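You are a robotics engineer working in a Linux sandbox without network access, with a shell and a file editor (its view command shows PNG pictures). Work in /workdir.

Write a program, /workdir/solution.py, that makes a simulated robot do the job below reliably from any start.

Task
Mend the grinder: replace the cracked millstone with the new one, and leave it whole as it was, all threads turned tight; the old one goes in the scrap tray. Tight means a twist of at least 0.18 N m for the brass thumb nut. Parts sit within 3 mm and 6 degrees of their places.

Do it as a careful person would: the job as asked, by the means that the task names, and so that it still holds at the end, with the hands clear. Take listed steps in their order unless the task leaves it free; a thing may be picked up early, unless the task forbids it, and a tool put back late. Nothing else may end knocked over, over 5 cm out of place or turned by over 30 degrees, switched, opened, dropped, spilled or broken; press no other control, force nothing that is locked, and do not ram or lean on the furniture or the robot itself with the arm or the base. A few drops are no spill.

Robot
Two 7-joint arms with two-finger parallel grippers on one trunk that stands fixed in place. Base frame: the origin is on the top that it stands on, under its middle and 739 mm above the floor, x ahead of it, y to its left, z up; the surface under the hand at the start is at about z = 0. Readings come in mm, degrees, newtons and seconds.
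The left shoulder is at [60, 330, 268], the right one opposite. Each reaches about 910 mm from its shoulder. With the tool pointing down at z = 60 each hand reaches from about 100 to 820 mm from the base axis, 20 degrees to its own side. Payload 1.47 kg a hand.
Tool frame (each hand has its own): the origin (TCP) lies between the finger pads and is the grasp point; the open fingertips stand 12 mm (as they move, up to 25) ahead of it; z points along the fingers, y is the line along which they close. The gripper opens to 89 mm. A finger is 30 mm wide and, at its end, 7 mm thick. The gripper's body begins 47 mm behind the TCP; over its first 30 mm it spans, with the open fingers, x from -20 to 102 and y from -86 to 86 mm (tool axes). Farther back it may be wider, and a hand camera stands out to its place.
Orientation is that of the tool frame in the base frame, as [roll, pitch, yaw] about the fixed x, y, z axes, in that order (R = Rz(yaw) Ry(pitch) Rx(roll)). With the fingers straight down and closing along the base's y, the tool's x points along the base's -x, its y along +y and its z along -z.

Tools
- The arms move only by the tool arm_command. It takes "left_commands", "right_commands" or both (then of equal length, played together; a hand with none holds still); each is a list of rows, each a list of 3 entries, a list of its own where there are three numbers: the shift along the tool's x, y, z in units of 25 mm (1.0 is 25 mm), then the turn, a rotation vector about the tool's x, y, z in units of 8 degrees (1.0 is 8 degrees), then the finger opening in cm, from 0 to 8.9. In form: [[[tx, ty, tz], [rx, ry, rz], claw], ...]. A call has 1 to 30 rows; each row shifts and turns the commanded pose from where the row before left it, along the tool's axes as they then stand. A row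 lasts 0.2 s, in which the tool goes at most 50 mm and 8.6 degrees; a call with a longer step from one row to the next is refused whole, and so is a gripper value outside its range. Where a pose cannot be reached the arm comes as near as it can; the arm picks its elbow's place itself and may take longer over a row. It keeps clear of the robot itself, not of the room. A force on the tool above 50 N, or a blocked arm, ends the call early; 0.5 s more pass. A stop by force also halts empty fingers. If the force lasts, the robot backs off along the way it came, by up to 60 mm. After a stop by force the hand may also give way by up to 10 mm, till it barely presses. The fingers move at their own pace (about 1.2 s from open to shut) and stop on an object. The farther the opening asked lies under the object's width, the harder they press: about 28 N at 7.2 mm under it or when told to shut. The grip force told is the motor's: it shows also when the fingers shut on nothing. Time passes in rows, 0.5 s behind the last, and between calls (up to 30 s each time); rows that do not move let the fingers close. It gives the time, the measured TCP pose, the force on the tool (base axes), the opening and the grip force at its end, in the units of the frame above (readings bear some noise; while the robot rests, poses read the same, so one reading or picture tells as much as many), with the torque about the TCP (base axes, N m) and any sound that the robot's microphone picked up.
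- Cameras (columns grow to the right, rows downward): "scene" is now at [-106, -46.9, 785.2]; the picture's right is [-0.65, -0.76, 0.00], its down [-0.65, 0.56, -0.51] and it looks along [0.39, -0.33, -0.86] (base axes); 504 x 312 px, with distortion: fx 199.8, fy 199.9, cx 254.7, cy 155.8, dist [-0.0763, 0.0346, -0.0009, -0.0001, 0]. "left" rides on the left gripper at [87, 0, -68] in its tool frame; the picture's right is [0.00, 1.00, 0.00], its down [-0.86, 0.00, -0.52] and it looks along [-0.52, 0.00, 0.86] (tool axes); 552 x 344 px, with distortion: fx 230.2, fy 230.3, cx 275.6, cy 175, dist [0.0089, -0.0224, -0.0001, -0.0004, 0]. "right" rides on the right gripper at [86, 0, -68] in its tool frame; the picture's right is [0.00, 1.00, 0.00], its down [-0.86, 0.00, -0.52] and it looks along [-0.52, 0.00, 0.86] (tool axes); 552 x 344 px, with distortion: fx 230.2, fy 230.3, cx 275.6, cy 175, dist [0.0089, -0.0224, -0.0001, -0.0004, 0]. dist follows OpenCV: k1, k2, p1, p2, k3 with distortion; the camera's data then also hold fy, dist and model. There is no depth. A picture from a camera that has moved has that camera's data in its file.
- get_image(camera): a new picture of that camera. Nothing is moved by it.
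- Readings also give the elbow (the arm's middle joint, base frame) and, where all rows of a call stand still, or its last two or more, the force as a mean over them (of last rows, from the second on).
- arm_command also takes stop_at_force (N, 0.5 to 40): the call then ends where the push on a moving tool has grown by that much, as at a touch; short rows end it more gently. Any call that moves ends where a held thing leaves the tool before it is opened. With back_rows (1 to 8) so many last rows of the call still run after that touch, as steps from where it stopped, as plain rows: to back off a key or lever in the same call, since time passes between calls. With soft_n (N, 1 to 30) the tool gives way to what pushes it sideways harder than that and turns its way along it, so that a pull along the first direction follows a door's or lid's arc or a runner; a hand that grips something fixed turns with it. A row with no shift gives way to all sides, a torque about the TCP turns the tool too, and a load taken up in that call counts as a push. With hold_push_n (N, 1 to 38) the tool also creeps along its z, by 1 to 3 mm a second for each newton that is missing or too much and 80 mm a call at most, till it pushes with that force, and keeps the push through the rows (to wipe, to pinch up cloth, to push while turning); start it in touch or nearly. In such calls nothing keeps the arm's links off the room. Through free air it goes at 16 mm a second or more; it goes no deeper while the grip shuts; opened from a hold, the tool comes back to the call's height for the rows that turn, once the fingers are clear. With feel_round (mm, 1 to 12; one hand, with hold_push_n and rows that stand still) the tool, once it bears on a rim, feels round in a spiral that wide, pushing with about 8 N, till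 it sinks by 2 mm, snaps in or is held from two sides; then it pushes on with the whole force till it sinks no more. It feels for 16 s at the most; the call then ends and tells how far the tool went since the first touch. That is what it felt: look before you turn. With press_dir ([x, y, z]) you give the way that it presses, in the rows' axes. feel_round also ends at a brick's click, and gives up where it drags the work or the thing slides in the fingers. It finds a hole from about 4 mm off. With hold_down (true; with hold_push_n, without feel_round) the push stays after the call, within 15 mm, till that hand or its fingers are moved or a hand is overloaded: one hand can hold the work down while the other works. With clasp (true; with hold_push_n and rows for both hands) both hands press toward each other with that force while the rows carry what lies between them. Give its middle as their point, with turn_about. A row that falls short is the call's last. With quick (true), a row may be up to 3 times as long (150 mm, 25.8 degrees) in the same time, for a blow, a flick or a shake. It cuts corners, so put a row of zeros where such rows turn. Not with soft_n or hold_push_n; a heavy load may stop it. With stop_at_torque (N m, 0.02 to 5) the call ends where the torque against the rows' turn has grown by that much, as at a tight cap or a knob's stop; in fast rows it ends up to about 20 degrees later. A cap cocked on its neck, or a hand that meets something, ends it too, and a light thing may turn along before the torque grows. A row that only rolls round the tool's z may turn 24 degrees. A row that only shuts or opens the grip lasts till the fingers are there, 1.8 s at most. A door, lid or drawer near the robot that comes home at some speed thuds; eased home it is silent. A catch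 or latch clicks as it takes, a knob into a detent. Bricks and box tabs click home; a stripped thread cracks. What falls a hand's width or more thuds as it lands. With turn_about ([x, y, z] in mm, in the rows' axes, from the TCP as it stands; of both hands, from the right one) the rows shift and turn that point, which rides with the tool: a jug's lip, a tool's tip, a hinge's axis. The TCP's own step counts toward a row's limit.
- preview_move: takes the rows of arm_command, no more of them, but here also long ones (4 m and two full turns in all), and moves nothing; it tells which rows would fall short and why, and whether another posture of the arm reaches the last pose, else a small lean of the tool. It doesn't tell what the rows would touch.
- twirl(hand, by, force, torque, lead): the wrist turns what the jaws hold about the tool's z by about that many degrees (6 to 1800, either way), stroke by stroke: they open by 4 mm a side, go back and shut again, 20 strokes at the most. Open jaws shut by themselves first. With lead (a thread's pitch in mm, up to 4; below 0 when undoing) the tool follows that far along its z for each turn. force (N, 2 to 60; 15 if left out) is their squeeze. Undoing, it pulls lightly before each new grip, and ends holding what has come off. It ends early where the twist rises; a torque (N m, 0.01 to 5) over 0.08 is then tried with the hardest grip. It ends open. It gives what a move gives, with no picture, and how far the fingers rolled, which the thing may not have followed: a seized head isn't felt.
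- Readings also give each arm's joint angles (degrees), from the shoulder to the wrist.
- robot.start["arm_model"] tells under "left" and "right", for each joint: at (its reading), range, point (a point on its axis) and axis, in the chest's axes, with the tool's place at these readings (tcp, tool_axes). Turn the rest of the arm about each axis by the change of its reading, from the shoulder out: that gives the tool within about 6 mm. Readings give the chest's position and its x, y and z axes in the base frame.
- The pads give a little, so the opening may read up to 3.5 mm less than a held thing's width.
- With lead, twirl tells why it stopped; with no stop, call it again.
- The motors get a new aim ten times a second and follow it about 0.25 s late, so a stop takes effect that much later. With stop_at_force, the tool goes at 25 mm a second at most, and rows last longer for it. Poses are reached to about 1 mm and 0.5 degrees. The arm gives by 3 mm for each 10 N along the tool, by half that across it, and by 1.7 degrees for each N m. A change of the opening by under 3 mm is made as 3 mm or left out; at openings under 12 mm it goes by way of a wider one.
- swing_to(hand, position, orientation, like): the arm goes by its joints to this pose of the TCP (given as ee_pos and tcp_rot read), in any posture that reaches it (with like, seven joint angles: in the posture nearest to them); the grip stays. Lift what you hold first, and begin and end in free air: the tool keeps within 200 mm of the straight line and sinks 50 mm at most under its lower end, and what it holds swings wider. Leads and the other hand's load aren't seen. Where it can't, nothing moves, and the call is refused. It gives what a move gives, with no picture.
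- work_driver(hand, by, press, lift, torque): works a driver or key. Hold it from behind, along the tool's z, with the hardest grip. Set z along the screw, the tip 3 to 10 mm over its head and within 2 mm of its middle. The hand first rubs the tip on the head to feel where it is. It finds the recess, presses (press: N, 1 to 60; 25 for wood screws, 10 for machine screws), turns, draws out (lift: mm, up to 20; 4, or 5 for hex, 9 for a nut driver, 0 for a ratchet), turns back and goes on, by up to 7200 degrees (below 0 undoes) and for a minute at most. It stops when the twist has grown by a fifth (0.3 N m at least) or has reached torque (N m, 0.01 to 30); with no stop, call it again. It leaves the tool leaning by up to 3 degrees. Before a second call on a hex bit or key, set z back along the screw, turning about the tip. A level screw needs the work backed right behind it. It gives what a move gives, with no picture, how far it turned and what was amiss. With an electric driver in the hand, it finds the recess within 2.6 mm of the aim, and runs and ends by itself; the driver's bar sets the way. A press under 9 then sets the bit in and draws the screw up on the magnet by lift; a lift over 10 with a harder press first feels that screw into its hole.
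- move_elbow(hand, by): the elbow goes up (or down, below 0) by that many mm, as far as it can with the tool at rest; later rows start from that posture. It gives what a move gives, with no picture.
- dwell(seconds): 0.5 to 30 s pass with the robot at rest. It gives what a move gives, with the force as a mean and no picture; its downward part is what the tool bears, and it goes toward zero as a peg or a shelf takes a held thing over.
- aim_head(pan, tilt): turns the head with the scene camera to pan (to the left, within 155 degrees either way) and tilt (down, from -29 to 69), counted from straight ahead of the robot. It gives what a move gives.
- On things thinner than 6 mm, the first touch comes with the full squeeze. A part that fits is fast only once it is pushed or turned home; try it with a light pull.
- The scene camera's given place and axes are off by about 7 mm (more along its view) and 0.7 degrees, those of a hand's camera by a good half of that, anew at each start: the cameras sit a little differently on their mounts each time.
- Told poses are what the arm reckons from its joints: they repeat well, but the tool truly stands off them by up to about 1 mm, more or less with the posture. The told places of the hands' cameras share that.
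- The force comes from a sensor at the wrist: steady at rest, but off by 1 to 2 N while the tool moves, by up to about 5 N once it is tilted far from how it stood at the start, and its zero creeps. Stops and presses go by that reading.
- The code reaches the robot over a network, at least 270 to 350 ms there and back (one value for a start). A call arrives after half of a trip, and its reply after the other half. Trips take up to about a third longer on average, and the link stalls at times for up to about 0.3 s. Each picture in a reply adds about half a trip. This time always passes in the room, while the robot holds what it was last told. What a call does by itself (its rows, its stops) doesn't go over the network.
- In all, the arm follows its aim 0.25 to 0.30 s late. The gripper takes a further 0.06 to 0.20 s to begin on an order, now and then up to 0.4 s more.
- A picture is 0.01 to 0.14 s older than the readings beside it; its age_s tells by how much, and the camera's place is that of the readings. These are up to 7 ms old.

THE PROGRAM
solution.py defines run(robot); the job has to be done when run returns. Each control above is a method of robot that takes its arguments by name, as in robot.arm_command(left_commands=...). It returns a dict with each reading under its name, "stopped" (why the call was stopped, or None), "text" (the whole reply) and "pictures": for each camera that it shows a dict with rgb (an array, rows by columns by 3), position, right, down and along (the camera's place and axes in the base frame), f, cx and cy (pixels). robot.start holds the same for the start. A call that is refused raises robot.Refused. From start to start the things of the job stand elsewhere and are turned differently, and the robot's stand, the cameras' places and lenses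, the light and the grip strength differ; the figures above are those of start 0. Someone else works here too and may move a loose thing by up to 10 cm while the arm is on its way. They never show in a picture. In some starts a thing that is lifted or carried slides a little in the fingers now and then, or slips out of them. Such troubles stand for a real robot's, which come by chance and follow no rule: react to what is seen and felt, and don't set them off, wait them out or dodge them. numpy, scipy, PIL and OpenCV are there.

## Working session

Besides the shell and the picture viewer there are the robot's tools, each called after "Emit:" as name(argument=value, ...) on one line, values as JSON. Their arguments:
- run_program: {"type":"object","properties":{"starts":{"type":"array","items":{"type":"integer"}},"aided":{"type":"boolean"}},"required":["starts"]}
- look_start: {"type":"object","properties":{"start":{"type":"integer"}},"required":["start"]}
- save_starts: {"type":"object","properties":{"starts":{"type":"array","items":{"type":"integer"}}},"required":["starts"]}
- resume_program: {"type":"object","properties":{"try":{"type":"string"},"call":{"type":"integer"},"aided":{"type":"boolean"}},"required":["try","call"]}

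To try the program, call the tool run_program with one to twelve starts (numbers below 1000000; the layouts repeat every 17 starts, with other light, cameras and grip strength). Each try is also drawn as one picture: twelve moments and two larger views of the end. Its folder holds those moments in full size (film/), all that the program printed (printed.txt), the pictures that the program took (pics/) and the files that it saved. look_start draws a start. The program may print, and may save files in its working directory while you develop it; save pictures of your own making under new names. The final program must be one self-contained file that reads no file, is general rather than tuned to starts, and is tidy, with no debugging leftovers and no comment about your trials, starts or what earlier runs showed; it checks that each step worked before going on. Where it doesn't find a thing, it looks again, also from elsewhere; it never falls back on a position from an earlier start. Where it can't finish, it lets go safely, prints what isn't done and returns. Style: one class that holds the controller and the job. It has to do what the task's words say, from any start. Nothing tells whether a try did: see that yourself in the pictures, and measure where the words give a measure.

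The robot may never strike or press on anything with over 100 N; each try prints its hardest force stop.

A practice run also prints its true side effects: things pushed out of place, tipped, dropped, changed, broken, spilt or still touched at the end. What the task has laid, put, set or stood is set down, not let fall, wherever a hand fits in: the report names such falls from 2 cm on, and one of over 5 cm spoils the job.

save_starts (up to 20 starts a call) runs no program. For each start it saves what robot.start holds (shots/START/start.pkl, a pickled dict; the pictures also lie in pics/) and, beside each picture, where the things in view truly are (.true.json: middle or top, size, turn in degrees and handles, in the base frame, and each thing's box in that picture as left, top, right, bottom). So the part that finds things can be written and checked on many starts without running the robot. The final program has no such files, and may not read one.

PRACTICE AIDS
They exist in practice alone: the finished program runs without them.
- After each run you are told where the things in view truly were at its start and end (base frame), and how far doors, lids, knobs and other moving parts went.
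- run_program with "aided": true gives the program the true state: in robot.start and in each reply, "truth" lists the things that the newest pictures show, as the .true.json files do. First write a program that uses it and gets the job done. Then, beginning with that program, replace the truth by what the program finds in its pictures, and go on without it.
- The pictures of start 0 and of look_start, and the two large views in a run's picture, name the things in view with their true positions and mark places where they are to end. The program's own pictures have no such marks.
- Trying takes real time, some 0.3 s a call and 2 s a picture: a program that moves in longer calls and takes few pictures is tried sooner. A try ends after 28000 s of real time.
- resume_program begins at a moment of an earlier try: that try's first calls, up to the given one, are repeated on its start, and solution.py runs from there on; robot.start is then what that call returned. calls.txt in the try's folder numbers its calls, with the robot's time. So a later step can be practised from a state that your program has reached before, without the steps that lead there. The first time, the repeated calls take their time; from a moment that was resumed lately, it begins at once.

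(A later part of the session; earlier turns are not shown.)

```bash
cd /workdir && cat src/a_head.py
```

```text
"""Mend the grinder: strip it, swap the cracked millstone for the new one, and build it up again.

Lengths are in mm and angles in degrees. A pose is (origin, axes) in the base frame. A stance is a pose of the tool
as (x, y, z, yaw of the camera's side, lean toward that side). A step is a shift and a rotation vector in one row.
"""
from collections import Counter
from contextlib import suppress
from itertools import islice, product, takewhile
from types import SimpleNamespace

import cv2
import numpy as np
from scipy import ndimage
from scipy.spatial.distance import cdist
from scipy.spatial.transform import Rotation

# ---------------------------------------------------------------------- the job's things

OLD, NEW, RUNNER = "cracked millstone", "new millstone", "runner stone"
STRIPPING = ("nut", "crank", "hopper", "cover", RUNNER, OLD)
BUILDING = (NEW, RUNNER, "cover", "hopper", "crank", "nut")

# Shapes stand on their origin. A turned piece is (x of its axis, rows of (z, inner radius, outer radius)), rounded
# between its first and last row; a block is (x from, x to, half its width, z from, z to). A filler is a turned piece
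# and a packing is a block that only hides things.
STONE_HEIGHT = 18
STONE = dict(turned=[(0, [(0.5, 6.5, 28.7), (STONE_HEIGHT, 6.5, 28.7)])])
SHAPES = {
    "base": dict(turned=[(0, [(73, 36.3, 42.3), (91, 36.3, 42.3)]), (0, [(85, 0, 5.5), (199, 0, 5.5)]),
                         (0, [(209.5, 0, 2.7), (218, 0, 2.7)])],
                 blocks=[(-70, 70, 70, 0, 16), (-4, 4, 4, 199, 209.5)],
                 filler=[(0, [(16, 0, 50), (24, 0, 50), (50, 0, 24), (73, 0, 24), (73.1, 0, 37), (85, 0, 37)])]),
    OLD: STONE, NEW: STONE, RUNNER: STONE,
    "cover": dict(turned=[(0, [(0, 32, 35.3), (39, 32, 35.3), (43.5, 30, 33.5), (46, 0, 19.6)]),
                          (0, [(46, 16, 19.6), (62, 16.5, 19.6)])]),
    "hopper": dict(turned=[(0, [(0, 13, 15.1), (7.5, 13, 15.1), (12, 14, 19.4), (28.4, 26, 29), (56, 26.6, 29)])]),
    "crank": dict(turned=[(0, [(0, 0, 11.3), (11.7, 0, 11.3)]),
                          (74, [(4, 0, 10.4), (32, 0, 11.3), (38, 0, 10.2), (41, 0, 3)])],
                  blocks=[(9, 80, 6.1, 0, 4), (-4.3, 4.3, 4.3, 11.6, 11.7)]),
    "nut": dict(turned=[(0, [(0, 3.1, 7.9), (4, 3.1, 7.9)]), (0, [(4, 3.1, 13.6), (16, 3.1, 13.6)])]),
    "tray": dict(blocks=[(-65, 65, 55, 0, 22)]),
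}
GRINDER_BULK = dict(turned=[(0, [(0, 0, 52), (28, 0, 52)]), (0, [(0, 0, 43), (91, 0, 43)]),
                            (0, [(91, 0, 14), (218, 0, 14)])])
# The spout stands a quarter turn clockwise of the crank.
SPOUT = dict(blocks=[(36, 66, 10, 49, 63), (36, 54, 10, 56, 75)])
SEATS = {"base": 0, OLD: 85, NEW: 85, RUNNER: 103, "cover": 85, "hopper": 135, "crank": 199, "nut": 211}
# Heights of a part's foot at which it can catch on its way down the spindle.
LEDGES = {OLD: (209.5, 199), NEW: (209.5, 199), RUNNER: (209.5, 199), "cover": (91,), "hopper": (147,),
          "crank": (209.5,), "nut": ()}
# How far off its middle a part still goes into its seat, where that is less than a millimetre.
PLAY = {"hopper": 0.6}
SPINDLE_TOP = 218
PITCH, THREAD = 1.0, 6.5
CRANK_SAG = 6
TRAY_FLOOR, PLINTH = 4, 16
# The turn after which a thing that isn't round looks the same again.
PERIODS = {"base": 90, "crank": 360, "tray": 180}
# The tilts at which a part can come to rest after a fall; at PROPPED it leans on the plinth or the tray.
PROPPED = 18
TILTS = {OLD: (0, PROPPED, 90), NEW: (0, PROPPED, 90), RUNNER: (0, PROPPED, 90), "cover": (0, PROPPED, 90, 180),
         "hopper": (0, 64, 90, 180), "crank": (0, 90, -90), "nut": (0, 90, 180)}
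# Parts with one plain face: which way the other face looks, and between which radii its grooves, bush or neck show.
MARKS = {NEW: (1, 11, 24), RUNNER: (1, 11, 16), "nut": (-1, 6.5, 9.5)}

# ---------------------------------------------------------------------- how they are handled

LEAN = 38
LEANS = (0, 19, -19, 28, LEAN, -LEAN, LEAN - 90)
# On the grinder: width between the pads, height of the fingers' lowest corner over the part's foot, and lean.
GRIPS = {OLD: (58, 9.5, LEAN), NEW: (58, 9.5, LEAN), RUNNER: (58, 4, LEAN), "cover": (71, 26, LEAN),
         "hopper": (58, 33, LEAN), "crank": (21, 2, 0), "nut": (27, 2, 0)}
# Elsewhere: the middle of a round piece that can be gripped from any side.
HANDLES = {OLD: (0, 0, 9), NEW: (0, 0, 9), RUNNER: (0, 0, 9), "cover": (0, 0, 24), "hopper": (0, 0, 43),
           "crank": (74, 0, 26), "nut": (0, 0, 10)}
# Standing on its rim, a flat part can be gripped by its faces too.
FLAT = (OLD, NEW, RUNNER, "nut")
OVER_SPINDLE = 233
HOVER = 70
FREE_AIR = 370
DRAG = 100
SNUG_TORQUE, TIGHT_TORQUE = 0.08, 0.26
# Where the nut is tried in turn while its thread doesn't take: so far toward the hand's camera and aside of the aim.
NUT_SHIFTS = ((0, 0, 0), (-2, 0, 0), (2, 0, 0), (0, 0, 0), (0, 2, 0), (0, -2, 0))

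# ---------------------------------------------------------------------- the robot

HANDS = ("left", "right")
# An arm's foot, with the distance that the robot keeps from it.
ARM_FOOT = dict(turned=[(0, [(0, 0, 78), (70, 0, 78)]), (0, [(70, 0, 68), (270, 0, 68)])])
# Balls (x, y, z, radius) in its tool's axes that keep the working arm well away from the resting hand.
IDLE_HAND = np.array([(0, 0, -10, 100), (25, 0, -75, 130), (0, 0, -170, 90)])
HAND_CAMERA = (np.array([86.5, 0, -68]), Rotation.from_euler("zy", [90, -31], degrees=True).as_matrix())
GRID_ORIGIN, GRID_SIZE, GRID_STEP = np.array([-500.0, -1100.0, 5.0]), (160, 220, 29), 10.0
# The room's map leaves out so much of the table around each of the job's things.
SHADOW = 20
UP, LEVEL = np.array([0.0, 0.0, 1.0]), np.eye(3)


# ---------------------------------------------------------------------- geometry

def turn(rotvec):
    return Rotation.from_rotvec(rotvec, degrees=True).as_matrix()


def wrap(angle):
    return (angle + 180) % 360 - 180


def heading(vector):
    return np.degrees(np.arctan2(vector[1], vector[0]))


def bearing(angle):
    return np.stack([np.cos(np.radians(angle)), np.sin(np.radians(angle)), 0.0 * angle], -1)


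def apart(a, b):
    """The distance between points as seen from above."""
    return np.linalg.norm(a[..., :2] - b[..., :2], axis=-1)


def lifted(height):
    return np.multiply.outer(height, np.eye(5)[2])


def cells_of(points):
    """The index of each point in the grid that maps the room."""
    return tuple(np.clip(np.round((points - GRID_ORIGIN) / GRID_STEP).astype(int), 0, np.array(GRID_SIZE) - 1).T)


def upright(position, yaw=0.0):
    """The pose of a thing that stands level."""
    return np.array(position, float), turn(yaw * UP)


def tilt_of(pose):
    return np.degrees(np.arccos(np.clip(pose[1][2, 2], -1, 1)))


def compose(pose, inner):
    return pose[0] + pose[1] @ inner[0], pose[1] @ inner[1]


def invert(pose):
    return -pose[0] @ pose[1], pose[1].T


def placed(pose, points):
    return points @ pose[1].T + pose[0]


def shifted(pose, frame, step):
    """The pose after a step along and about the frame's axes."""
    return pose[0] + frame @ step[:3], turn(frame @ step[3:]) @ pose[1]


def step_between(before, after):
    """The step from one pose to another, in the axes of the first."""
    shift, axes = compose(invert(before), after)
    return np.r_[shift, Rotation.from_matrix(axes).as_rotvec(degrees=True)]


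def lattice(*ranges):
    """All steps on a grid; each range is (reach to either side, spacing), or None where the step stays zero."""
    ticks = [np.zeros(1) if r is None else r[1] * np.arange(-int(r[0] / r[1]), int(r[0] / r[1]) + 1) for r in ranges]
    ticks += [np.zeros(1)] * (6 - len(ticks))
    return np.stack(np.meshgrid(*ticks, indexing="ij"), -1).reshape(-1, 6)


def ring(radius, z, count=8):
    return radius * bearing(np.arange(count) * 360 / count) + z * UP


def border(half_x, half_y, z):
    ticks = (-1, -0.5, 0, 0.5, 1)
    return np.array([(x * half_x, y * half_y, z) for x in ticks for y in ticks if 1 in (abs(x), abs(y))])


def stacked(names, drawn=None, lift=0):
    """The shape of the named parts, each in its seat. Those that aren't drawn only hide what lies behind them."""
    shape = dict(turned=[], blocks=[], filler=[], packing=[])
    for name in names:
        rise, hidden = SEATS[name] + lift, drawn is not None and name not in drawn
        for kind in ("turned", "filler"):
            shape["filler" if hidden else kind] += [(x, [(z + rise, inner, outer) for z, inner, outer in rows])
                                                    for x, rows in SHAPES[name].get(kind, [])]
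        shape["packing" if hidden else "blocks"] += [(x0, x1, half, z0 + rise, z1 + rise)
                                                     for x0, x1, half, z0, z1 in SHAPES[name].get("blocks", [])]
    return shape


def hull(shape):
    """Points all round the shape."""
    return np.vstack([ring(outer, z, 12) + [x, 0, 0] for x, rows in shape.get("turned", []) for z, _, outer in rows]
                     + [border((x1 - x0) / 2, half, z1) + [(x0 + x1) / 2, 0, 0]
                        for x0, x1, half, _, z1 in shape.get("blocks", [])])


def middle_of(name):
    """The middle of a part's body, in its own axes; for the crank that of its hub."""
    return UP * (6 if name == "crank" else hull(SHAPES[name])[:, 2].max() / 2)


def resting(name, ground, yaw, tilt):
    """The pose of a part that rests at this tilt with its middle over the ground. The crank tilts about its bar."""
    axes = turn(yaw * UP) @ turn(tilt * LEVEL[int(name != "crank")])
    return ground - axes @ middle_of(name) * [1, 1, 0] - min((hull(SHAPES[name]) @ axes[2]).min(), 0) * UP, axes


def within(shape, points, skin=0.25):
    """Which points lie in the shape's material, by more than skin."""
    x, y, z = np.moveaxis(points, -1, 0)
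    inside = np.zeros(x.shape, bool)
    for axis, rows in shape.get("turned", []) + shape.get("filler", []):
        zs, inner, outer = np.transpose(rows)
        radius = np.hypot(x - axis, y)
        inside |= ((z > zs[0] + skin) & (z < zs[-1] - skin)
                   & (radius < np.interp(z, zs, outer) - skin) & (radius > np.interp(z, zs, inner) - 1e-6))
    for x0, x1, half, z0, z1 in shape.get("blocks", []) + shape.get("packing", []):
        inside |= (x > x0 + skin) & (x < x1 - skin) & (np.abs(y) < half - skin) & (z > z0 + skin) & (z < z1 - skin)
    return inside


def gap_to(shape, pose, points):
    """The distance of the points from the posed shape, taken as solid."""
    x, y, z = np.moveaxis((points - pose[0]) @ pose[1], -1, 0)
    gaps = []
    for axis, rows in shape.get("turned", []):
        radius = np.hypot(x - axis, y)
        for (z0, _, r0), (z1, _, r1) in zip(rows, rows[1:]):
            gaps.append(np.hypot(np.maximum(radius - max(r0, r1), 0), z - np.clip(z, z0, z1)))
    for x0, x1, half, z0, z1 in shape.get("blocks", []):
        gaps.append(np.hypot(np.hypot(x - np.clip(x, x0, x1), y - np.clip(y, -half, half)), z - np.clip(z, z0, z1)))
    return np.min(gaps, 0)


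# ---------------------------------------------------------------------- hand and arm

def fingertip(opening):
    """How far the fingertips stand ahead of the TCP."""
    return np.interp(opening, [0, 28, 58, 71, 89], [25, 24.8, 21.2, 18.2, 12])


def finger_depth(opening, lean):
    """How far the fingers' lowest corner lies under the TCP."""
    return fingertip(opening) * np.cos(np.radians(lean)) + 15 * np.abs(np.sin(np.radians(lean)))


def finger_shape(opening):
    """The fingers' edges as the hand's camera sees them, in the tool's axes."""
    pad, tip = opening / 2 + 0.3, fingertip(opening) - 0.7
    lines = np.array([[(-15, pad, tip - 33), (-15, pad, tip - 2)], [(-13, pad, tip), (11, pad, tip)],
                      [(15, pad + 1.7, tip - 0.6), (15, pad + 5.8, tip - 0.6)],
                      [(15, pad + 7.3, tip - 2), (15, pad + 7.3, tip - 12)]])
    return dict(lines=[*lines, *(lines * [1, -1, 1])])


def hand_balls(opening):
    """Balls (x, y, z, radius) in the tool's axes that cover the hand and its camera."""
    pad, tip = opening / 2, fingertip(opening)
    side = [(x, pad + 4, tip - depth, 6) for x in (-10, 0, 10) for depth in (5, 17, 29)]
    side += [(0, pad + 8, tip - 45, 16), (0, pad + 20, -48, 20), (0, 45, -72, 26), (0, 25, -105, 38),
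             (84, 26, -74, 20), (55, 15, -100, 25)]
    middle = [(84, 0, -74, 20), (-10, 0, -135, 48), (0, 0, -190, 46)]
    return np.array(side + [(x, -y, z, radius) for x, y, z, radius in side] + middle, float)


def wide(name):
    """The opening with which the fingers go round a part."""
    return min(GRIPS[name][0] + 20, 89)


def attitudes(stances):
    """The tool's axes at each stance."""
    out, lean = bearing(stances[..., 3]), np.radians(stances[..., 4:])
    return np.stack([np.cos(lean) * out - np.sin(lean) * UP, np.cross(out, UP),
                     -np.sin(lean) * out - np.cos(lean) * UP], -1)


def stances_at(points, yaws, leans):
    return np.stack(np.broadcast_arrays(*np.moveaxis(points, -1, 0), yaws, leans), -1).astype(float)


def resting_lean(axis):
    """The lean at which a part with this axis in the tool's frame stands level, or else lies a quarter turn over."""
    lean = np.degrees(np.arctan2(-axis[0], -axis[2]))
    while not min(LEANS) - 14 < lean < max(LEANS) + 16:
        lean -= 90 * np.sign(lean)
    return np.clip(lean, min(LEANS) - 4, max(LEANS) + 6)


def mounting_stances(name, origin, yaws):
    """The stances that grip a part standing level at the origin as it is gripped on the grinder."""
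    width, corner, lean = GRIPS[name]
    return stances_at(origin + (corner + finger_depth(width, lean)) * UP, yaws, lean)


def handle_stances(name, pose):
    """The stances that grip a part by its round piece, however it lies; also with the pads' very ends."""
    sides = np.arange(0, 360, 90 if name in FLAT and 82 < tilt_of(pose) < 98 else 180)
    yaws = heading(pose[1][:, 2]) + sides if 8 < tilt_of(pose) < 172 else np.arange(0, 360, 6)
    yaws, leans, short = np.transpose(list(product(yaws, LEANS, (0, 11))))
    width, middle = GRIPS[name][0], placed(pose, np.array(HANDLES[name]))
    floor = placed(pose, hull(SHAPES[name]))[:, 2].min()
    sin, cos = np.sin(np.radians(leans)), np.cos(np.radians(leans))
    back = np.copysign(short + np.maximum(fingertip(width) * np.abs(sin) - 15 * cos, 0), leans)
    height = np.maximum(middle[2] + (fingertip(width) - 14) * cos, floor + 2.5 + finger_depth(width, leans))
    return np.c_[(middle + back[:, None] * bearing(yaws))[:, :2], height, yaws, leans]


def by_faces(axes):
    """Whether a part with these axes in the tool's frame has its faces toward the pads."""
    return abs(axes[1, 2]) > 0.9


def rights(stance, pose):
    """Whether a part gripped in this stance can be set down level, or else a quarter turn nearer to that."""
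    axis = pose[1][:, 2] @ attitudes(stance)
    return attitudes(np.r_[stance[:4], resting_lean(axis)])[2] @ axis > min(pose[1][2, 2] + 0.9, 0.993)


def settled(pose, floor):
< truncated lines 324-417 >
...nd) * t, 55) for t in (0, 0.25, 0.5, 0.75, 1)] + [(last, 50)]
    centres = np.stack([centre for centre, _ in balls], 1)
    return centres.reshape(joints.shape[:-1] + centres.shape[1:]), np.array([radius for _, radius in balls])


def overlook(arm, azimuth):
    """The high stance at this azimuth in which the hand's camera looks straight down."""
    return from_polar(arm, np.array([300, azimuth, 600, 0, -31]))


def routes(start, end):
    """Ways between two polar stances, each as five corners: up, on to a turning point, on again, and down."""
    low, found = min(start[2], end[2]), []
    floors = [start[2], end[2], (start[2] + end[2]) / 2, *(z for z in range(150, 480, 45) if z > low)]
    for floor, bulge, timing, early, late in product(floors, (0, -90, 90, -180, 180), (0.5, 0, 1), (0, 1), (0, 1)):
        middle = start + (end - start) * [0.5, 0.5, 0, timing, timing] + [bulge, 0, floor - start[2], 0, 0]
        found.append([start, start + lifted(early * max(floor - start[2], 0)), middle,
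                      end + lifted(late * max(floor - end[2], 0)), end])
    return np.unique(found, axis=0)


def legs(ways, step, angle):
    """How many rows each leg of each way takes, if a row may go so far and turn so much."""
    distance, azimuth, z, yaw, lean = np.moveaxis(np.diff(ways, axis=-2), -1, 0)
    sweep = np.radians(azimuth) * np.maximum(ways[..., 1:, 0], ways[..., :-1, 0])
    length, swivel = np.linalg.norm([distance, sweep, z], axis=0), np.hypot(azimuth + yaw, lean)
    return np.maximum(length / step, swivel / angle) + 0.1 * length / step


def along(ways, counts):
    """The stances along each way, so many on each leg."""
    return np.concatenate([ways[..., :1, :]] + [
        np.linspace(ways[..., k, :], ways[..., k + 1, :], int(np.ceil(count)) + 1, axis=-2)[..., 1:, :]
        for k, count in enumerate(counts)], -2)


# ---------------------------------------------------------------------- pictures: outlines and edges

def outline(shape, eye, spacing):
    """Points and tangents along the shape's rims and limbs, as far as the shape leaves them in sight of the eye."""
    points, tangents, lines = [], [], list(shape.get("lines", []))
    for axis, rows in shape.get("turned", []):
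        centre = np.array([axis, 0.0, 0.0])
        off = eye - centre
        faces = [(z1 - z0, r0 - r1) for (z0, _, r0), (z1, _, r1) in zip(rows, rows[1:])]
        mouth = rows[0] if eye[2] < rows[0][0] else rows[-1]
        for k, (z, radius) in enumerate([(z, outer) for z, _, outer in rows] + [mouth[:2]] * (mouth[1] > 0)):
            spokes = ring(1, 0, max(12, int(2 * np.pi * radius / spacing)))
            if 0 < k < len(faces):
                below, above = ((spokes @ off - radius) * out + (eye[2] - z) * up > 0 for out, up in faces[k - 1:k + 1])
                spokes = spokes[below != above]
            points.append(centre + radius * spokes + z * UP)
            tangents.append(np.cross(UP, spokes))
        for (z0, _, r0), (z1, _, r1) in zip(rows, rows[1:]):
            cosine = (r0 + (r1 - r0) * (eye[2] - z0) / (z1 - z0)) / max(np.hypot(*off[:2]), 1e-6)
            for side in (-1, 1) if abs(cosine) < 1 else ():
                spoke = bearing(heading(off) + side * np.degrees(np.arccos(cosine)))
                lines.append((centre + r0 * spoke + z0 * UP, centre + r1 * spoke + z1 * UP))
    for x0, x1, half, z0, z1 in shape.get("blocks", []):
        corners = [(x0, -half), (x1, -half), (x1, half), (x0, half)]
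        lines += [((*a, z), (*b, z)) for a, b in zip(corners, corners[1:] + corners[:1]) for z in (z0, z1)]
    for a, b in np.array(lines, float).reshape(-1, 2, 3):
        count = max(1, int(np.linalg.norm(b - a) / spacing))
        points.append(a + (b - a) * (np.arange(count)[:, None] + 0.5) / count)
        tangents.append(np.tile((b - a) / np.linalg.norm(b - a), (count, 1)))
    points, tangents = np.vstack(points), np.vstack(tangents)
    rays = (eye - points) / np.linalg.norm(eye - points, axis=1, keepdims=True)
    reach = np.r_[np.arange(1.5, 60, 1.5), np.arange(60, 240, 3.0)]
    clear = ~within(shape, points[:, None] + reach[:, None] * rays[:, None]).any(1)
    return points[clear], tangents[clear]


def camera_pose(picture):
    return np.array(picture["position"], float), np.transpose([picture["right"], picture["down"], picture["along"]])


def project(view, points):
    """The pixels of points in the base frame."""
    local = (points - view.eye[0]) @ view.eye[1]
    depth = np.maximum(local[..., 2], 1e-3)
    x, y = np.clip(local[..., 0] / depth, -2, 2), np.clip(local[..., 1] / depth, -2, 2)
    k1, k2, p1, p2, k3 = view.dist
    r2 = np.minimum(x * x + y * y, 3)
    radial = 1 + r2 * (k1 + r2 * (k2 + r2 * k3))
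    return np.stack([view.f * (x * radial + 2 * p1 * x * y + p2 * (r2 + 2 * x * x)) + view.cx,
                     view.fy * (y * radial + p1 * (r2 + 2 * y * y) + 2 * p2 * x * y) + view.cy], -1)


def sample(image, pixels, outside=0.0):
    """The image's values at the pixels, between its grid points too."""
    flat = pixels.reshape(-1, 2).astype(np.float32)
    grid = np.resize(flat, (len(flat) // 1024 + 1, 1024, 2))
    values = cv2.remap(image, grid, None, cv2.INTER_LINEAR, borderValue=(outside,) * 4)
    return values.reshape(-1, *image.shape[2:])[:len(flat)].reshape(pixels.shape[:-1] + image.shape[2:])


def visible(view, points):
    """Which points lie in the picture, and not behind the gripper's body, its fingers or what they hold."""
    pixels, rays = project(view, points), points - view.eye[0]
    keep = (pixels > 5).all(1) & (pixels < np.array(view.rgb.shape[1::-1]) - [6, 30 if view.tool else 6]).all(1)
    length = np.linalg.norm(rays, axis=1, keepdims=True)
    sight = view.eye[0] + np.minimum(np.linspace(50, 170, 41), length)[..., None] * (rays / length)[:, None]
    if view.load:
        keep &= gap_to(*view.load, sight).min(1) > 2
    if view.opening:
        x, y, z = np.moveaxis(placed(invert(view.tool), sight), -1, 0)
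        depth, side = fingertip(view.opening) - z, np.abs(y) - view.opening / 2
        keep &= ~((np.abs(x) < 17) & (depth > -2) & (side > -0.5) & (side < 10 + 0.25 * depth)).any(1)
    return keep


def without(view, *screens):
    """The view with its load or its fingers' opening struck out, so that they hide nothing."""
    return SimpleNamespace(**{**vars(view), **dict.fromkeys(screens)})


def in_sight(view, shape, pose, spacing):
    """The outline of the posed shape, in its own axes, as far as the view shows it."""
    points, tangents = outline(shape, (view.eye[0] - pose[0]) @ pose[1], spacing)
    keep = visible(view, placed(pose, points))
    return points[keep], tangents[keep]


def across(view, points, tangents):
    """The pixels of edge points, the directions across the edge there, and the edge's length in the picture."""
    pixels = project(view, points)
    edge = project(view, points + 0.5 * tangents) - pixels
    length = np.linalg.norm(edge, axis=-1, keepdims=True) + 1e-9
    return pixels, edge[..., ::-1] * [-1, 1] / length, length[..., 0]


def edge_field(rgb):
    """The structure tensor of the picture's colours, relative to the local brightness."""
    image = cv2.GaussianBlur(rgb, (0, 0), 0.9)
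    scale = 1 / (cv2.GaussianBlur(image.mean(-1), (0, 0), 3) + 25)[..., None]
    gx, gy = (cv2.Sobel(image, cv2.CV_32F, dx, 1 - dx) * scale / 8 for dx in (1, 0))
    return np.stack([(gx * gx).sum(-1), (gx * gy).sum(-1), (gy * gy).sum(-1)], -1)


def search(view, shape, pose, frame, steps, costs=(0,) * 6):
    """The step from the pose that lays most of the shape's outline on the picture's edges, and that share."""
    points, tangents = in_sight(view, shape, pose, 5.0)
    if len(points) < 6:
        return np.zeros(6), 0.0
    scores = []
    for part in np.array_split(steps, len(steps) // 1500 + 1):
        turns = np.swapaxes(turn(part[:, 3:] @ frame.T) @ pose[1], 1, 2)
        pixels, normals, _ = across(view, points @ turns + (pose[0] + part[:, :3] @ frame.T)[:, None], tangents @ turns)
        xx, xy, yy = np.moveaxis(sample(view.edges, pixels), -1, 0)
        square = xx * normals[..., 0] ** 2 + 2 * xy * normals[..., 0] * normals[..., 1] + yy * normals[..., 1] ** 2
        strength = np.sqrt(np.abs(square)) - np.sqrt(np.abs(xx + yy - square))
        scores.append(np.tanh(np.maximum(strength, 0) / 0.06).mean(1))
    scores = np.concatenate(scores) - np.abs(steps) @ costs
    return steps[scores.argmax()], scores.max()


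def match(view, shape, pose, reach, twist=0):
    """The pose within reach and twist of the given one at which the shape's outline suits best, and its score."""
    spacing = 1.0 if reach < 12 else 2.0
    steps = lattice((reach, spacing), (reach, spacing), None, None, None, (twist, 3))
    step, score = search(view, shape, pose, LEVEL, steps)
    return shifted(pose, LEVEL, step), score


def nearest_edges(view, pixels, normals, width):
    """For each edge point, the distance in pixels to the picture's nearest clear edge, and how clear that is."""
    offsets = np.arange(-4.5, 4.6, 0.5)
    strip = (pixels[:, None, None] + offsets[:, None, None] * normals[:, None, None]
             + np.arange(-2, 3)[:, None] * (normals[:, ::-1] * [1, -1])[:, None, None])
    profile = ndimage.gaussian_filter1d(sample(view.rgb, strip).mean(2), 1.0, axis=1)
    slope = np.linalg.norm(np.gradient(profile, 0.5, axis=1), axis=-1) / (profile.mean((1, 2))[:, None] + 25)
    before, here, after = slope[:, :-2], slope[:, 1:-1], slope[:, 2:]
    peaks = (here >= before) & (here > after)
    merit = peaks * np.sqrt(here) * np.exp(-0.5 * (offsets[1:-1] / width) ** 2)
    index = np.arange(len(pixels)), merit.argmax(1)
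    a, b, c = before[index], here[index], after[index]
    distance = offsets[1:-1][index[1]] + 0.25 * (a - c) / np.minimum(a - 2 * b + c, -1e-9)
    return np.where(peaks[index], distance, 0), peaks[index] * b * b / (b * b + 0.06 ** 2)


def fit(view, shape, pose, frame, slack, start=(0,) * 6):
    """Lay the shape's outline on the picture's edges; gives the pose and the share of the outline that lies on them.

    slack tells how far the pose may give along and about the frame's axes, and start is a first step from it.
    """
    free, state, support = np.flatnonzero(slack), np.array(start, float), 0.0
    stiffness = np.array(slack, float)[free] ** -2
    for width in (2.5, 2.0, 1.5, 1.2, 1.0, 1.0):
        guess = shifted(pose, frame, state)
        points, tangents = in_sight(view, shape, guess, 2.0)
        if len(points) < 6:
            return guess, 0.0
        pixels, normals, length = across(view, placed(guess, points), tangents @ guess[1].T)
        gaps, clarity = nearest_edges(view, pixels, normals, width)
        clarity *= np.minimum(length, 1)
        nudged = [project(view, placed(shifted(pose, frame, state + 0.01 * np.eye(6)[k]), points)) for k in free]
        slopes = ((nudged - pixels) * normals).sum(-1).T / 0.01
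        step = np.zeros(len(free))
        for _ in range(8):
            weights = clarity / (1 + ((gaps - slopes @ step) / (0.45 * width)) ** 2) ** 2
            step = np.linalg.solve(slopes.T * weights @ slopes + np.diag(stiffness),
                                   slopes.T @ (weights * gaps) - state[free] * stiffness)
        state[free] += step
        support = np.mean((np.abs(gaps - slopes @ step) < 0.8) * (clarity > 0.12))
    return shifted(pose, frame, state), support


def wrong_way_round(view, name, pose, belief):
    """Whether the face that the part shows isn't the one that the pose has there. In doubt, the believed pose tells."""
    side, inner, outer = MARKS[name]
    eye, middle = placed(invert(pose), view.eye[0]) - HANDLES[name], HANDLES[name][2]
    facing = eye[2] / np.linalg.norm(eye)
    z = middle + np.sign(facing) * (2 * middle_of(name)[2] - middle)
    face = placed(pose, np.array([ring(radius, z, 64) for radius in np.linspace(inner, outer, 7)]))
    marked = np.median(np.sqrt(sample(view.edges, project(view, face))[..., ::2].sum(-1)).max(0)) - 0.065
    if abs(facing) < 0.5 or abs(marked) < 0.012:
        return pose[1][:, 2] @ belief[1][:, 2] < 0
    return marked * facing * side < 0


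# ---------------------------------------------------------------------- pictures: tints

# Windows of redness, yellowness and brightness, on a log scale and relative to the table.
ANY = (-9, 9)
TINTS = {"table": ((-0.18, 9), (-9, 0.3), ANY), "green": ((-9, -0.47), ANY, ANY), "brass": ((-0.3, 9), (0.35, 9), ANY),
         "pale": ((-0.5, -0.18), (-9, 0.35), (-0.7, 9)), "tan": ((-0.2, 0.05), (-0.12, 0.28), (0.15, 9)),
         "sand": ((-0.47, -0.18), (-0.15, 0.3), (0, 9)), "slate": ((-0.5, -0.22), (-0.45, -0.12), (-0.7, 0.7))}
# What a thing looks like from afar: the tint at points around it, then the tints at points on it, in its own axes.
LOOKS = {
    "base": [("table", border(95, 95, 0)), ("green", np.vstack([ring(30, 70), ring(40, 25)])),
             ("other", border(60, 60, 16))],
    OLD: [("plain", ring(41, 9, 12)), ("tan", ring(17, 18))],
    NEW: [("table", ring(41, 9, 12)), ("sand", ring(17, 18))],
    RUNNER: [("table", ring(41, 9, 12)), ("slate", ring(17, 18))],
    "cover": [("table", ring(56, 25, 12)), ("green", ring(26, 44))],
    "hopper": [("table", ring(48, 30, 12)), ("brass", ring(20, 50))],
    "crank": [("table", np.array([(x, y, 2) for x in (0, 20, 40) for y in (-20, 20)] + [(-22, 0, 6)])),
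              ("pale", np.array([(-6, 0, 12), (7, 0, 12), (22, 0, 4), (34, 0, 4), (46, 0, 4)])),
              ("tan", ring(4, 30) + [74, 0, 0])],
    "nut": [("table", ring(27, 8, 12)), ("brass", ring(8, 16))],
    "tray": [("table", border(80, 70, 10)), ("pale", np.vstack([border(50, 40, 8), ring(18, 4)]))],
}


def colour(rgb):
    """Redness, yellowness and brightness of each pixel, on a log scale."""
    logs = np.log(cv2.GaussianBlur(rgb, (0, 0), 0.8) + 6)
    return np.stack([logs[..., 0] - logs[..., 1], logs[..., 1] - logs[..., 2], logs.mean(-1)], -1)


def tint_maps(rgb, table):
    """For each tint, how much each pixel has it. table is the table's colour as this camera sees it."""
    colours = colour(rgb) - table

    def share(tint):
        low, high = np.transpose(TINTS[tint])
        return np.clip(0.5 + np.minimum(colours - low, high - colours) / 0.08, 0, 1).prod(-1).astype(np.float32)

    bright, is_table = colours[..., 2].copy(), share("table")
    lit, weight = (cv2.GaussianBlur(image, (0, 0), 40) for image in (is_table * bright, is_table))
    colours[..., 2] -= lit / (weight + 0.01)
    tints = {tint: share(tint) for tint in TINTS}
    return dict(tints, bright=bright, other=(1 - is_table) * (1 - tints["green"]), plain=1 - tints["tan"])


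def likeness(view, name, origins, axes):
    """For each of the named thing's tints, how much of it shows with the thing at each origin, from 0 to 1."""
    return [sample(view.tints[tint], project(view, origins[..., None, :] + points @ axes.T)).mean(-1)
            for tint, points in LOOKS[name]]
```

```bash
cd /workdir && sed -n 1,420p src/b_job.py
```

```text
# ---------------------------------------------------------------------- the controller

class GrinderJob:
    """Controller and job.

    LookupError means that a step went amiss and can be tried again, RuntimeError that the job can't go on.
    """

    def __init__(self, robot):
        self.robot = robot
        self.state = dict(robot.start)
        self.arms = {hand: read_arm(self.state, hand) for hand in HANDS}
        self.claw = {hand: self.opening(hand) for hand in HANDS}
        self.mounts = {hand: (HAND_CAMERA, 0.0) for hand in HANDS}  # the camera's pose on the hand, and how sure it is
        self.offsets = {hand: [] for hand in HANDS}  # between the tool's place as its camera and its reading tell it
        self.table_colour = {}
        self.rests = {}
        self.room = None
        self.busy = self.worker = HANDS[0]
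        self.station_yaw = None
        self.stack = ["base", *STRIPPING[::-1]]
        self.proud = 0.0  # how far the top of the stack stands above its seat
        self.places = {}
        self.held = None
        self.strayed = set()  # things that have to be looked for
        self.unsure = set()  # parts that may have toppled
        self.suspect = set()  # parts that ever were unsure: which way round they lie is checked at each look
        self.spoilt = []  # stances that didn't work
        self.thread_misses = 0
        self.inspected = self.scrapped = self.tight = False

    # ------------------------------------------------------------------ readings and plain moves

    def offset(self, hand):
        return np.median(self.offsets[hand] or [np.zeros(3)], 0)

    def tool(self, hand):
        return (self.state[f"{hand}_ee_pos"] + self.offset(hand),
                Rotation.from_euler("xyz", self.state[f"{hand}_tcp_rot"], degrees=True).as_matrix())

    def stance(self, hand):
        position, axes = self.tool(hand)
        return np.r_[position, heading(axes[:, 1]) + 90, np.degrees(np.arctan2(-axes[2, 0], -axes[2, 2]))]

    def joints(self, hand):
        return np.array(self.state[f"{hand}_joint angles"])

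    def opening(self, hand):
        return self.state[f"{hand}_opening"]

    def down(self, hand):
        """The way down, in the tool's axes."""
        return (-self.tool(hand)[1][2]).tolist()

    def load_pose(self):
        return compose(self.tool(self.held.hand), self.held.pose)

    def stray(self, name, trouble="isn't where it was"):
        """Note that a thing has to be looked for, and break off the step."""
        self.strayed.add(name)
        self.spoilt.append(self.stance(self.busy))
        if name in TILTS:
            self.unsure.add(name)
            if name in self.stack:
                self.stack.remove(name)
                self.places[name], self.proud = self.places["base"], 0.0
        raise LookupError(f"the {name} {trouble}")

    def call(self, control, **arguments):
        """Use a control and keep its readings. Gives why it stopped, if it did."""
        try:
            self.state.update(getattr(self.robot, control)(**arguments))
        except self.robot.Refused as refusal:
            return f"refused ({refusal})"
        stop, held = self.state["stopped"], self.held
        if held and ("left the tool" in (stop or "") or self.opening(held.hand) < held.width - 7):
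            origin, axes = self.load_pose()
            self.places[held.name] = upright(origin * [1, 1, 0], heading(axes[:, 0]))
            self.held, self.claw[held.hand] = None, wide(held.name)
            self.stray(held.name, "slipped out of the fingers")
        return stop

    def rows(self, hand, steps, **options):
        """Play steps in the tool's axes, one to a row."""
        self.busy = hand
        commands = [[(step[:3] / 25).tolist(), (step[3:] / 8).tolist(), self.claw[hand] / 10]
                    for step in np.array(steps, float)]
        return self.call("arm_command", **{f"{hand}_commands": commands}, **options)

    def follow(self, hand, stances, **options):
        """Pass through the stances, a row for each; more where the step is too long for one."""
        path = [self.stance(hand)]
        for stance in stances:
            change = np.r_[stance[:3] - path[-1][:3], wrap(stance[3:] - path[-1][3:])]
            count = int(max(np.linalg.norm(change[:3]) / 44, np.hypot(*change[3:]) / 7)) + 1
            path += list(path[-1] + change * np.arange(1, count + 1)[:, None] / count)
        for part in np.array_split(path[1:], (len(path) - 2) // 30 + 1):
            poses = [self.tool(hand), *zip(part[:, :3], attitudes(part))]
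            steps = [step_between(before, after) for before, after in zip(poses, poses[1:])]
            stop = self.rows(hand, steps, **options)
            if stop:
                return stop
            if (np.abs(step_between(self.tool(hand), poses[-1])) > [4, 4, 4, 1.7, 1.7, 1.7]).any():
                return "the arm fell short"
        return None

    def line(self, hand, stance, step=20.0, **options):
        """Go straight to the stance."""
        start = self.stance(hand)
        change = stance - start
        change[3] = wrap(change[3])
        count = int(max(np.linalg.norm(change[:3]) / step, np.hypot(*change[3:]) / 6)) + 1
        return self.follow(hand, start + change * np.arange(1, count + 1)[:, None] / count, **options)

    def rise(self, hand, z):
        """Go straight up to the height, minding a snag."""
        stance = self.stance(hand)
        if z > stance[2] + 2 and self.line(hand, stance + lifted(z - stance[2]), 5, stop_at_force=12):
            raise LookupError(f"the {hand} hand was held back on its way up")

    def sink(self, hand, stance, ledges=(), force=4.0):
        """Go across and down to the stance till a touch; slowly where the TCP nears a ledge's height."""
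        heights = [self.stance(hand)[2]]
        while heights[-1] > stance[2]:
            below = [ledge + 2.5 for ledge in ledges if ledge - 2 < heights[-1]]
            heights.append(max(min(heights[-1] - 0.6, max(below + [heights[-1] - 5])), stance[2]))
        return self.follow(hand, [np.r_[stance[:2], z, stance[3:]] for z in heights], stop_at_force=force)

    def reach_down(self, hand, stance):
        if self.sink(hand, stance):
            self.spoil(stance, f"the {hand} hand touched something on its way down")

    def spoil(self, stance, trouble):
        """Note that the stance is to be shunned, and break off the step."""
        self.spoilt.append(stance)
        raise LookupError(trouble)

    def shunned(self, stances):
        """How often each stance, or one much like it, hasn't worked."""
        return sum((apart(stances, spoilt) < 15) * (np.abs(wrap(stances - spoilt)[:, 3:]).max(1) < 18)
                   for spoilt in self.spoilt)

    def swing(self, hand, stance):
        """Go through free air to the stance by the joints, which also undoes a twisted posture."""
        self.busy = hand
        return self.call("swing_to", hand=hand, position=stance[:3].tolist(),
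                         orientation=Rotation.from_matrix(attitudes(stance)).as_euler("xyz", degrees=True).tolist(),
                         like=natural_postures(self.arms[hand], stance[None, None])[0][0, 0].tolist())

    def set_claw(self, hand, opening):
        self.claw[hand] = min(opening, 89)
        self.rows(hand, np.zeros((1, 6)))

    def roll(self, hand, angle, **options):
        """Turn the tool about its own axis; above zero is clockwise for a tool that points down."""
        count = int(abs(angle) / 20) + 1
        return self.rows(hand, [(0, 0, 0, 0, 0, angle / count)] * count, **options)

    # ------------------------------------------------------------------ the room and ways through it

    def survey(self):
        """Map the room anew, with what the three cameras show now and what they have shown before."""
        self.map_room((self.room.views if self.room else []) + [self.look(camera) for camera in (*HANDS, "scene")])

    def map_room(self, views):
        """Find the table, the wall behind it and what else stands on it.

        Space is free where the table shows behind it, and above that, unless a thing mapped before may overhang there.
        The job's things are left out, with what they hide close by.
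        """
        cells = GRID_ORIGIN + GRID_STEP * np.moveaxis(np.indices(GRID_SIZE), 0, -1)
        ground, free = cells[:, :, 0] * [1, 1, 0], np.zeros(GRID_SIZE, bool)
        for name, pose in self.places.items():
            free[gap_to(SHAPES[name], pose, ground) < SHADOW] = True
        for view in views:
            table = cv2.morphologyEx((view.tints["table"] > 0.5).astype(np.uint8), cv2.MORPH_OPEN, np.ones((4, 4)))
            free |= sample(table, project(view, cells)) > 0
        labels, _ = ndimage.label(ndimage.binary_opening(free[..., 0], np.ones((3, 3))))
        near = labels[np.linalg.norm(ground, axis=-1) < 450]
        if not near.any():
            raise RuntimeError("the table isn't in sight")
        top = labels == np.bincount(near[near > 0]).argmax()
        middle, size, angle = cv2.minAreaRect(ground[top][:, :2].astype(np.float32))
        middle, outward = np.r_[middle, 0], bearing(angle + 90 * (size[0] > size[1]))
        length = middle + np.linspace(-0.45, 0.45, 40)[:, None] * max(size) * np.cross(UP, outward)
        shades = [np.nanmedian([sample(view.tints["bright"], project(view, length + side * outward), np.nan)
                                for view in views]) for side in np.array([1, -1]) * (min(size) / 2 + 20)]
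        if shades[1] < shades[0]:
            outward = -outward
        inset = np.min([size[k] / 2 - np.abs((ground - middle) @ bearing(angle + 90 * k)) for k in (0, 1)], 0)
        inside = np.all([inset > 25] + [apart(ground, arm.foot) > 125 for arm in self.arms.values()], 0)
        filled = np.logical_and.accumulate(~free, -1) & inside[..., None]
        if self.room:
            filled = ndimage.binary_propagation(filled, mask=filled | self.room.filled & ~free)
        self.room = SimpleNamespace(
            views=views, wall=(outward, outward @ middle + min(size) / 2), table=ground[inset > -10], ground=ground,
            margin=ndimage.distance_transform_edt(top) * GRID_STEP, filled=filled,
            gaps=ndimage.distance_transform_edt(~filled) * GRID_STEP - GRID_STEP / 2)

    def shape(self, name):
        return stacked(self.stack) if name == "base" else SHAPES[name]

    def floor_at(self, point):
        """The height of what a part would rest on at the point."""
        for name, height in (("tray", TRAY_FLOOR), ("base", PLINTH)):
            if name in self.places and within(SHAPES[name], placed(invert(self.places[name]), np.r_[point[:2], 8])):
                return height
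        return 0

    def neighbours(self, name, reach):
        """The other parts that lie on the table within reach of the named one."""
        points = placed(self.places[name], hull(SHAPES[name]))
        return [other for other in BUILDING if other != name and other in self.places
                and gap_to(SHAPES[other], self.places[other], points).min() < reach]

    def gaps(self, hand, points, skip=()):
        """The distance of the points from all that the hand's arm must keep clear of, save the things in skip."""
        flat, other = points.reshape(-1, 3), HANDS[hand == HANDS[0]]
        outward, distance = self.room.wall
        over_grid = np.maximum(flat[:, 2] - GRID_ORIGIN[2] - GRID_STEP * GRID_SIZE[2], 0)
        gaps = np.minimum(distance - flat @ outward, np.hypot(self.room.gaps[cells_of(flat)], over_grid))
        rest = self.rests[other]
        centres, radii = arm_balls(self.arms[other], rest.joints)
        head = np.outer(np.linspace(0.1, 1, 14), self.robot.start["pictures"]["scene"]["position"])
        centres = np.vstack([centres, placed((rest.stance[:3], attitudes(rest.stance)), IDLE_HAND[:, :3]), head])
        gaps = np.minimum(gaps, (cdist(flat, centres) - np.r_[radii + 20, IDLE_HAND[:, 3], [45] * len(head)]).min(1))
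        things = [(self.shape(name), pose) for name, pose in self.places.items() if name not in skip]
        if "base" in self.places and "base" not in skip:
            origin, axes = self.places["base"]
            things += [(GRINDER_BULK, (origin, axes)), (SPOUT, (origin, axes @ turn(-90 * UP)))]
        for shape, pose in [*things, (ARM_FOOT, upright(self.arms[other].foot))]:
            extent = hull(shape)
            near = (apart(flat, pose[0]) < extent[:, 0].max() + 110) & (flat[:, 2] < extent[:, 2].max() + 110)
            gaps[near] = np.minimum(gaps[near], gap_to(shape, pose, flat[near]))
        return gaps.reshape(points.shape[:-1])

    def load_points(self):
        """Points all round the held part, in the tool's axes."""
        return placed(self.held.pose, hull(SHAPES[self.held.name]))

    def hand_clearance(self, hand, stances, opening, skip=(), laden=False):
        """The room left around the hand at each stance; if laden, around its load too."""
        balls, arm = hand_balls(opening), self.arms[hand]
        if laden:
            balls = np.vstack([balls, np.pad(self.load_points(), ((0, 0), (0, 1)))])
        centres = balls[:, :3] @ np.swapaxes(attitudes(stances), -1, -2) + stances[..., None, :3]
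        gaps = np.min([self.gaps(hand, centres, skip), gap_to(ARM_FOOT, upright(arm.foot), centres),
                       np.linalg.norm(centres - arm.points[1], axis=-1) - 75], 0)
        return (gaps - balls[:, 3]).min(-1)

    def arm_clearance(self, hand, joints, reached):
        """The room left around the arm, and within its joints' travel; far below zero where it doesn't reach."""
        centres, radii = arm_balls(self.arms[hand], joints)
        room = (self.gaps(hand, centres[..., 3:, :]) - radii[3:]).min(-1) - 10
        return np.where(reached, np.minimum(room, ease(self.arms[hand], joints)), -1000)

    def rate(self, hand, stances, opening, skip=(), laden=False, heights=(HOVER, 0)):
        """The least room that hand and arm have as they come down over each stance through these heights."""
        paths = stances[:, None] + lifted(heights)
        return np.minimum(self.hand_clearance(hand, paths, opening, skip, laden),
                          self.arm_clearance(hand, *natural_postures(self.arms[hand], paths))).min(-1)

    def way(self, hand, goal, spare=-8):
        """The stances on a roomy, short way round the arm's foot that ends with so much room to spare, or None."""
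        arm, laden = self.arms[hand], bool(self.held) and self.held.hand == hand
        ways = routes(*to_polar(arm, np.array([self.stance(hand), goal])))
        rows = legs(ways, *((28, 6) if laden else (44, 6.5)))
        best, least = None, np.inf
        for batch in np.array_split(rows.sum(1).argsort(), len(ways) // 16):
            if rows[batch[0]].sum() > least - 3:
                break
            paths = from_polar(arm, along(ways[batch], rows[batch].max(0)))
            room = np.minimum(self.hand_clearance(hand, paths, max(self.opening(hand), self.claw[hand]), (), laden),
                              self.arm_clearance(hand, *postures(arm, self.joints(hand), paths)))
            ends = [room[:, [k]] + 0.2 * np.linalg.norm((paths - paths[:, [k]])[..., :3], axis=-1) for k in (0, -1)]
            cost = rows[batch].sum(1) + 1.5 * (np.minimum(np.min(ends, 0), 28) - room).max(1)
            tightest, given = room.min(1), room[:, [0, -1]].min(1)
            cost += np.maximum(15 - room[:, -1], 0) + 10 * np.maximum(np.minimum(given - 1, 4) - tightest, 0)
            cost[(tightest < np.minimum(given - 8, 4)) | (room[:, -1] < spare)] = np.inf
            if cost.min() < least:
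                best, least = batch[cost.argmin()], cost.min()
        return None if best is None else from_polar(arm, along(ways[best], rows[best]))

    def untwist(self, hand, least):
        """If the arm has less ease than that, bring it up into free air and swing it to its place of rest."""
        arm = self.arms[hand]
        if ease(arm, self.joints(hand)) >= least:
            return False
        distance, azimuth, z, yaw, lean = to_polar(arm, self.stance(hand))
        corners = np.array([(distance, azimuth, max(z, 300), yaw, lean), (300, azimuth, FREE_AIR + 60, yaw, lean)])
        self.follow(hand, from_polar(arm, corners))
        if self.stance(hand)[2] > FREE_AIR:
            self.swing(hand, self.rests[hand].stance)
        return True

    def cross(self, hand, goal):
        path = self.way(hand, goal)
        if path is None and self.untwist(hand, 5):
            path = self.way(hand, goal)
        stop = "there is no free way" if path is None else self.follow(hand, path)
        if stop:
            self.spoil(goal, f"the {hand} hand didn't get where it should: {stop}")

    def retire(self, hand):
        if np.linalg.norm((self.stance(hand) - self.rests[hand].stance)[:3]) > 20:
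            self.cross(hand, self.rests[hand].stance)

    def travel(self, hand, goal):
        """Go to the stance, with the other hand out of the way, and raise an elbow that has sunk aside."""
        self.retire(HANDS[hand == HANDS[0]])
        self.cross(hand, goal)
        natural = natural_postures(self.arms[hand], goal[None, None])[0][0, 0]
        elbows = arm_frames(self.arms[hand], np.array([natural, self.joints(hand)]))[2][:, 3]
        if elbows[1, 2] < elbows[0, 2] - 6:
            self.call("move_elbow", hand=hand, by=200)

    # ------------------------------------------------------------------ looking

    def look(self, camera):
        """A new picture, with all that is needed to measure in it."""
        picture = self.robot.get_image(camera=camera)["pictures"][camera]
        rgb = picture["rgb"].astype(np.float32)
        if camera not in self.table_colour:
            colours = colour(rgb)
            reddish = (colours[..., 0] > 0.21) & (np.abs(colours[..., 1] - 0.25) < 0.27)
            if reddish.mean() < 0.02:
                raise RuntimeError(f"the {camera} camera doesn't show the table")
            self.table_colour[camera] = np.median(colours[reddish], 0)
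        view = SimpleNamespace(
            rgb=rgb, edges=edge_field(rgb), tints=tint_maps(rgb, self.table_colour[camera]), eye=camera_pose(picture),
            f=picture["f"], fy=picture.get("fy", picture["f"]), cx=picture["cx"], cy=picture["cy"],
            dist=picture.get("dist", [0] * 5), tool=None, opening=None, load=None)
        if camera in HANDS:
            view.tool, view.opening = compose(view.eye, invert(HAND_CAMERA)), self.opening(camera)
            self.offsets[camera].append(view.tool[0] - self.state[f"{camera}_ee_pos"])
            if view.opening > 85 and self.mounts[camera][1] < 0.9:
                self.calibrate(camera, view)
            view.eye = compose(view.tool, self.mounts[camera][0])
            if self.held and self.held.hand == camera:
                view.load = SHAPES[self.held.name], compose(view.tool, self.held.pose)
        return view

    def calibrate(self, hand, view):
        """Find where the camera truly sits on the hand, from how it shows the open fingers."""
        shape, pose, frame = finger_shape(view.opening), view.tool, view.tool[1]
        view = without(view, "opening")
        for steps in (lattice((20, 2), (18, 0.75), (24, 2)), lattice((2, 0.5), (1, 0.25), (2, 0.5))):
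            pose = shifted(pose, frame, search(view, shape, pose, frame, steps)[0])
        pose, support = fit(view, shape, pose, frame, (20, 20, 20, 2, 2, 2))
        if support > max(self.mounts[hand][1], 0.6):
            self.mounts[hand] = compose(invert(pose), view.eye), support

    def recognise(self, name, view, pose, reach):
        """The pose near the given one that suits the thing best, in any way that it may lie, and its score."""
        guesses, yaw = [pose], heading(pose[1][:, 0])
        if name == "base":
            guesses = [upright(pose[0], yaw + 90 * k) for k in range(4)]
            if "crank" not in self.stack:
                guesses = [max(guesses, key=lambda guess: guess[1][:, 0] @ self.places["base"][1][:, 0])]
        elif name in self.unsure:
            ground = placed(pose, middle_of(name))
            ground[2] = self.floor_at(ground)
            guesses = [resting(name, ground, yaw + spin, tilt) for tilt in TILTS[name]
                       for spin in (range(0, 360, 12) if tilt % 180 and name != "crank" else [0])]
        found = [match(view, self.shape(name), guess, reach, 12 * (name in PERIODS)) for guess in guesses]
        return max(found, key=lambda result: result[1] + 0.06 * (tilt_of(result[0]) < 1))

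    def exposure(self, name, view, pose):
        """How much of a part at this pose the view would show: none if something else stands in the line of sight."""
        sight = np.linspace(placed(pose, middle_of(name)), view.eye[0], 80)
        clear = self.gaps(self.busy, sight, ["tray", *self.strayed]).min() > 3
        return clear * visible(view, placed(pose, hull(SHAPES[name]))).mean() ** 3

    def find(self, name, views):
        """Look for a thing all over the table. Tells whether the views show it, and notes where."""
        origins = (self.room.table[:, None] + [(0, 0, 0), (5, 5, 0), (0, 5, 0), (5, 0, 0)]).reshape(-1, 3)
        others = [(GRINDER_BULK if other == "base" else SHAPES[other], pose) for other, pose in self.places.items()
                  if other not in (name, "tray", *self.strayed)]
        for shape, pose in others + [(ARM_FOOT, upright(arm.foot)) for arm in self.arms.values()]:
            origins = origins[gap_to(shape, pose, origins + 10 * UP) > 0]
        yaws, tints = np.arange(0, PERIODS.get(name, 15), 15), 2 if name in self.unsure else None
        scores = np.prod([[likeness(view, name, origins, turn(yaw * UP))[:tints] for view in views] for yaw in yaws], 2)
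        total, found = (scores.max(1) + scores.mean(1)) / 2, []
        for _ in range(6):
            k, i = np.unravel_index(total.argmax(), total.shape)
            view = views[scores[k, :, i].argmax()]
            pose, score = self.recognise(name, view, upright(origins[i], yaws[k]), 24 if name in self.unsure else 14)
            if name in self.unsure:
                score *= self.exposure(name, view, pose)
            found.append((pose, score * np.sqrt(total[k, i] * np.prod(likeness(view, name, *pose)[1:]))))
            total[:, apart(origins, origins[i]) < 45] = 0
        pose, score = max(found, key=lambda result: result[1])
        if score < (0.25 if name == "base" else 0.4):
            return False
        self.places[name] = pose
        self.strayed.discard(name)
        return True

    def outlooks(self, name=None):
        """Stances from which to look around: down on the named thing's last place from two sides, then from afar."""
        hands = sorted(HANDS, key=lambda hand: hand != self.busy)
        for hand in hands if name in self.places else ():
            yaws = np.arange(0, 360, 20)
            stances = stances_at(self.places[name][0] * [1, 1, 0] + 270 * UP - 20 * bearing(yaws), yaws, -19)
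            room = np.minimum(self.rate(hand, stances, 89, heights=(0,)), 30)
            room -= 0.02 * np.abs(wrap(yaws - self.stance(hand)[3])) + 8 * self.shunned(stances)
            for _ in range(2):
                if room.max() > 10:
                    yield hand, stances[room.argmax()]
                room[np.abs(wrap(yaws - yaws[room.argmax()])) < 70] = 0
        for outward, hand in product((-50, -15, 20, -85, 55, 90), hands):
            yield hand, overlook(self.arms[hand], outward * np.sign(self.arms[hand].foot[1]))

    def seek(self, name):
        """Look for a thing from one side after another, till it is found."""
        for hand, stance in self.outlooks(name):
            self.claw[hand] = 89
            with suppress(LookupError):
```

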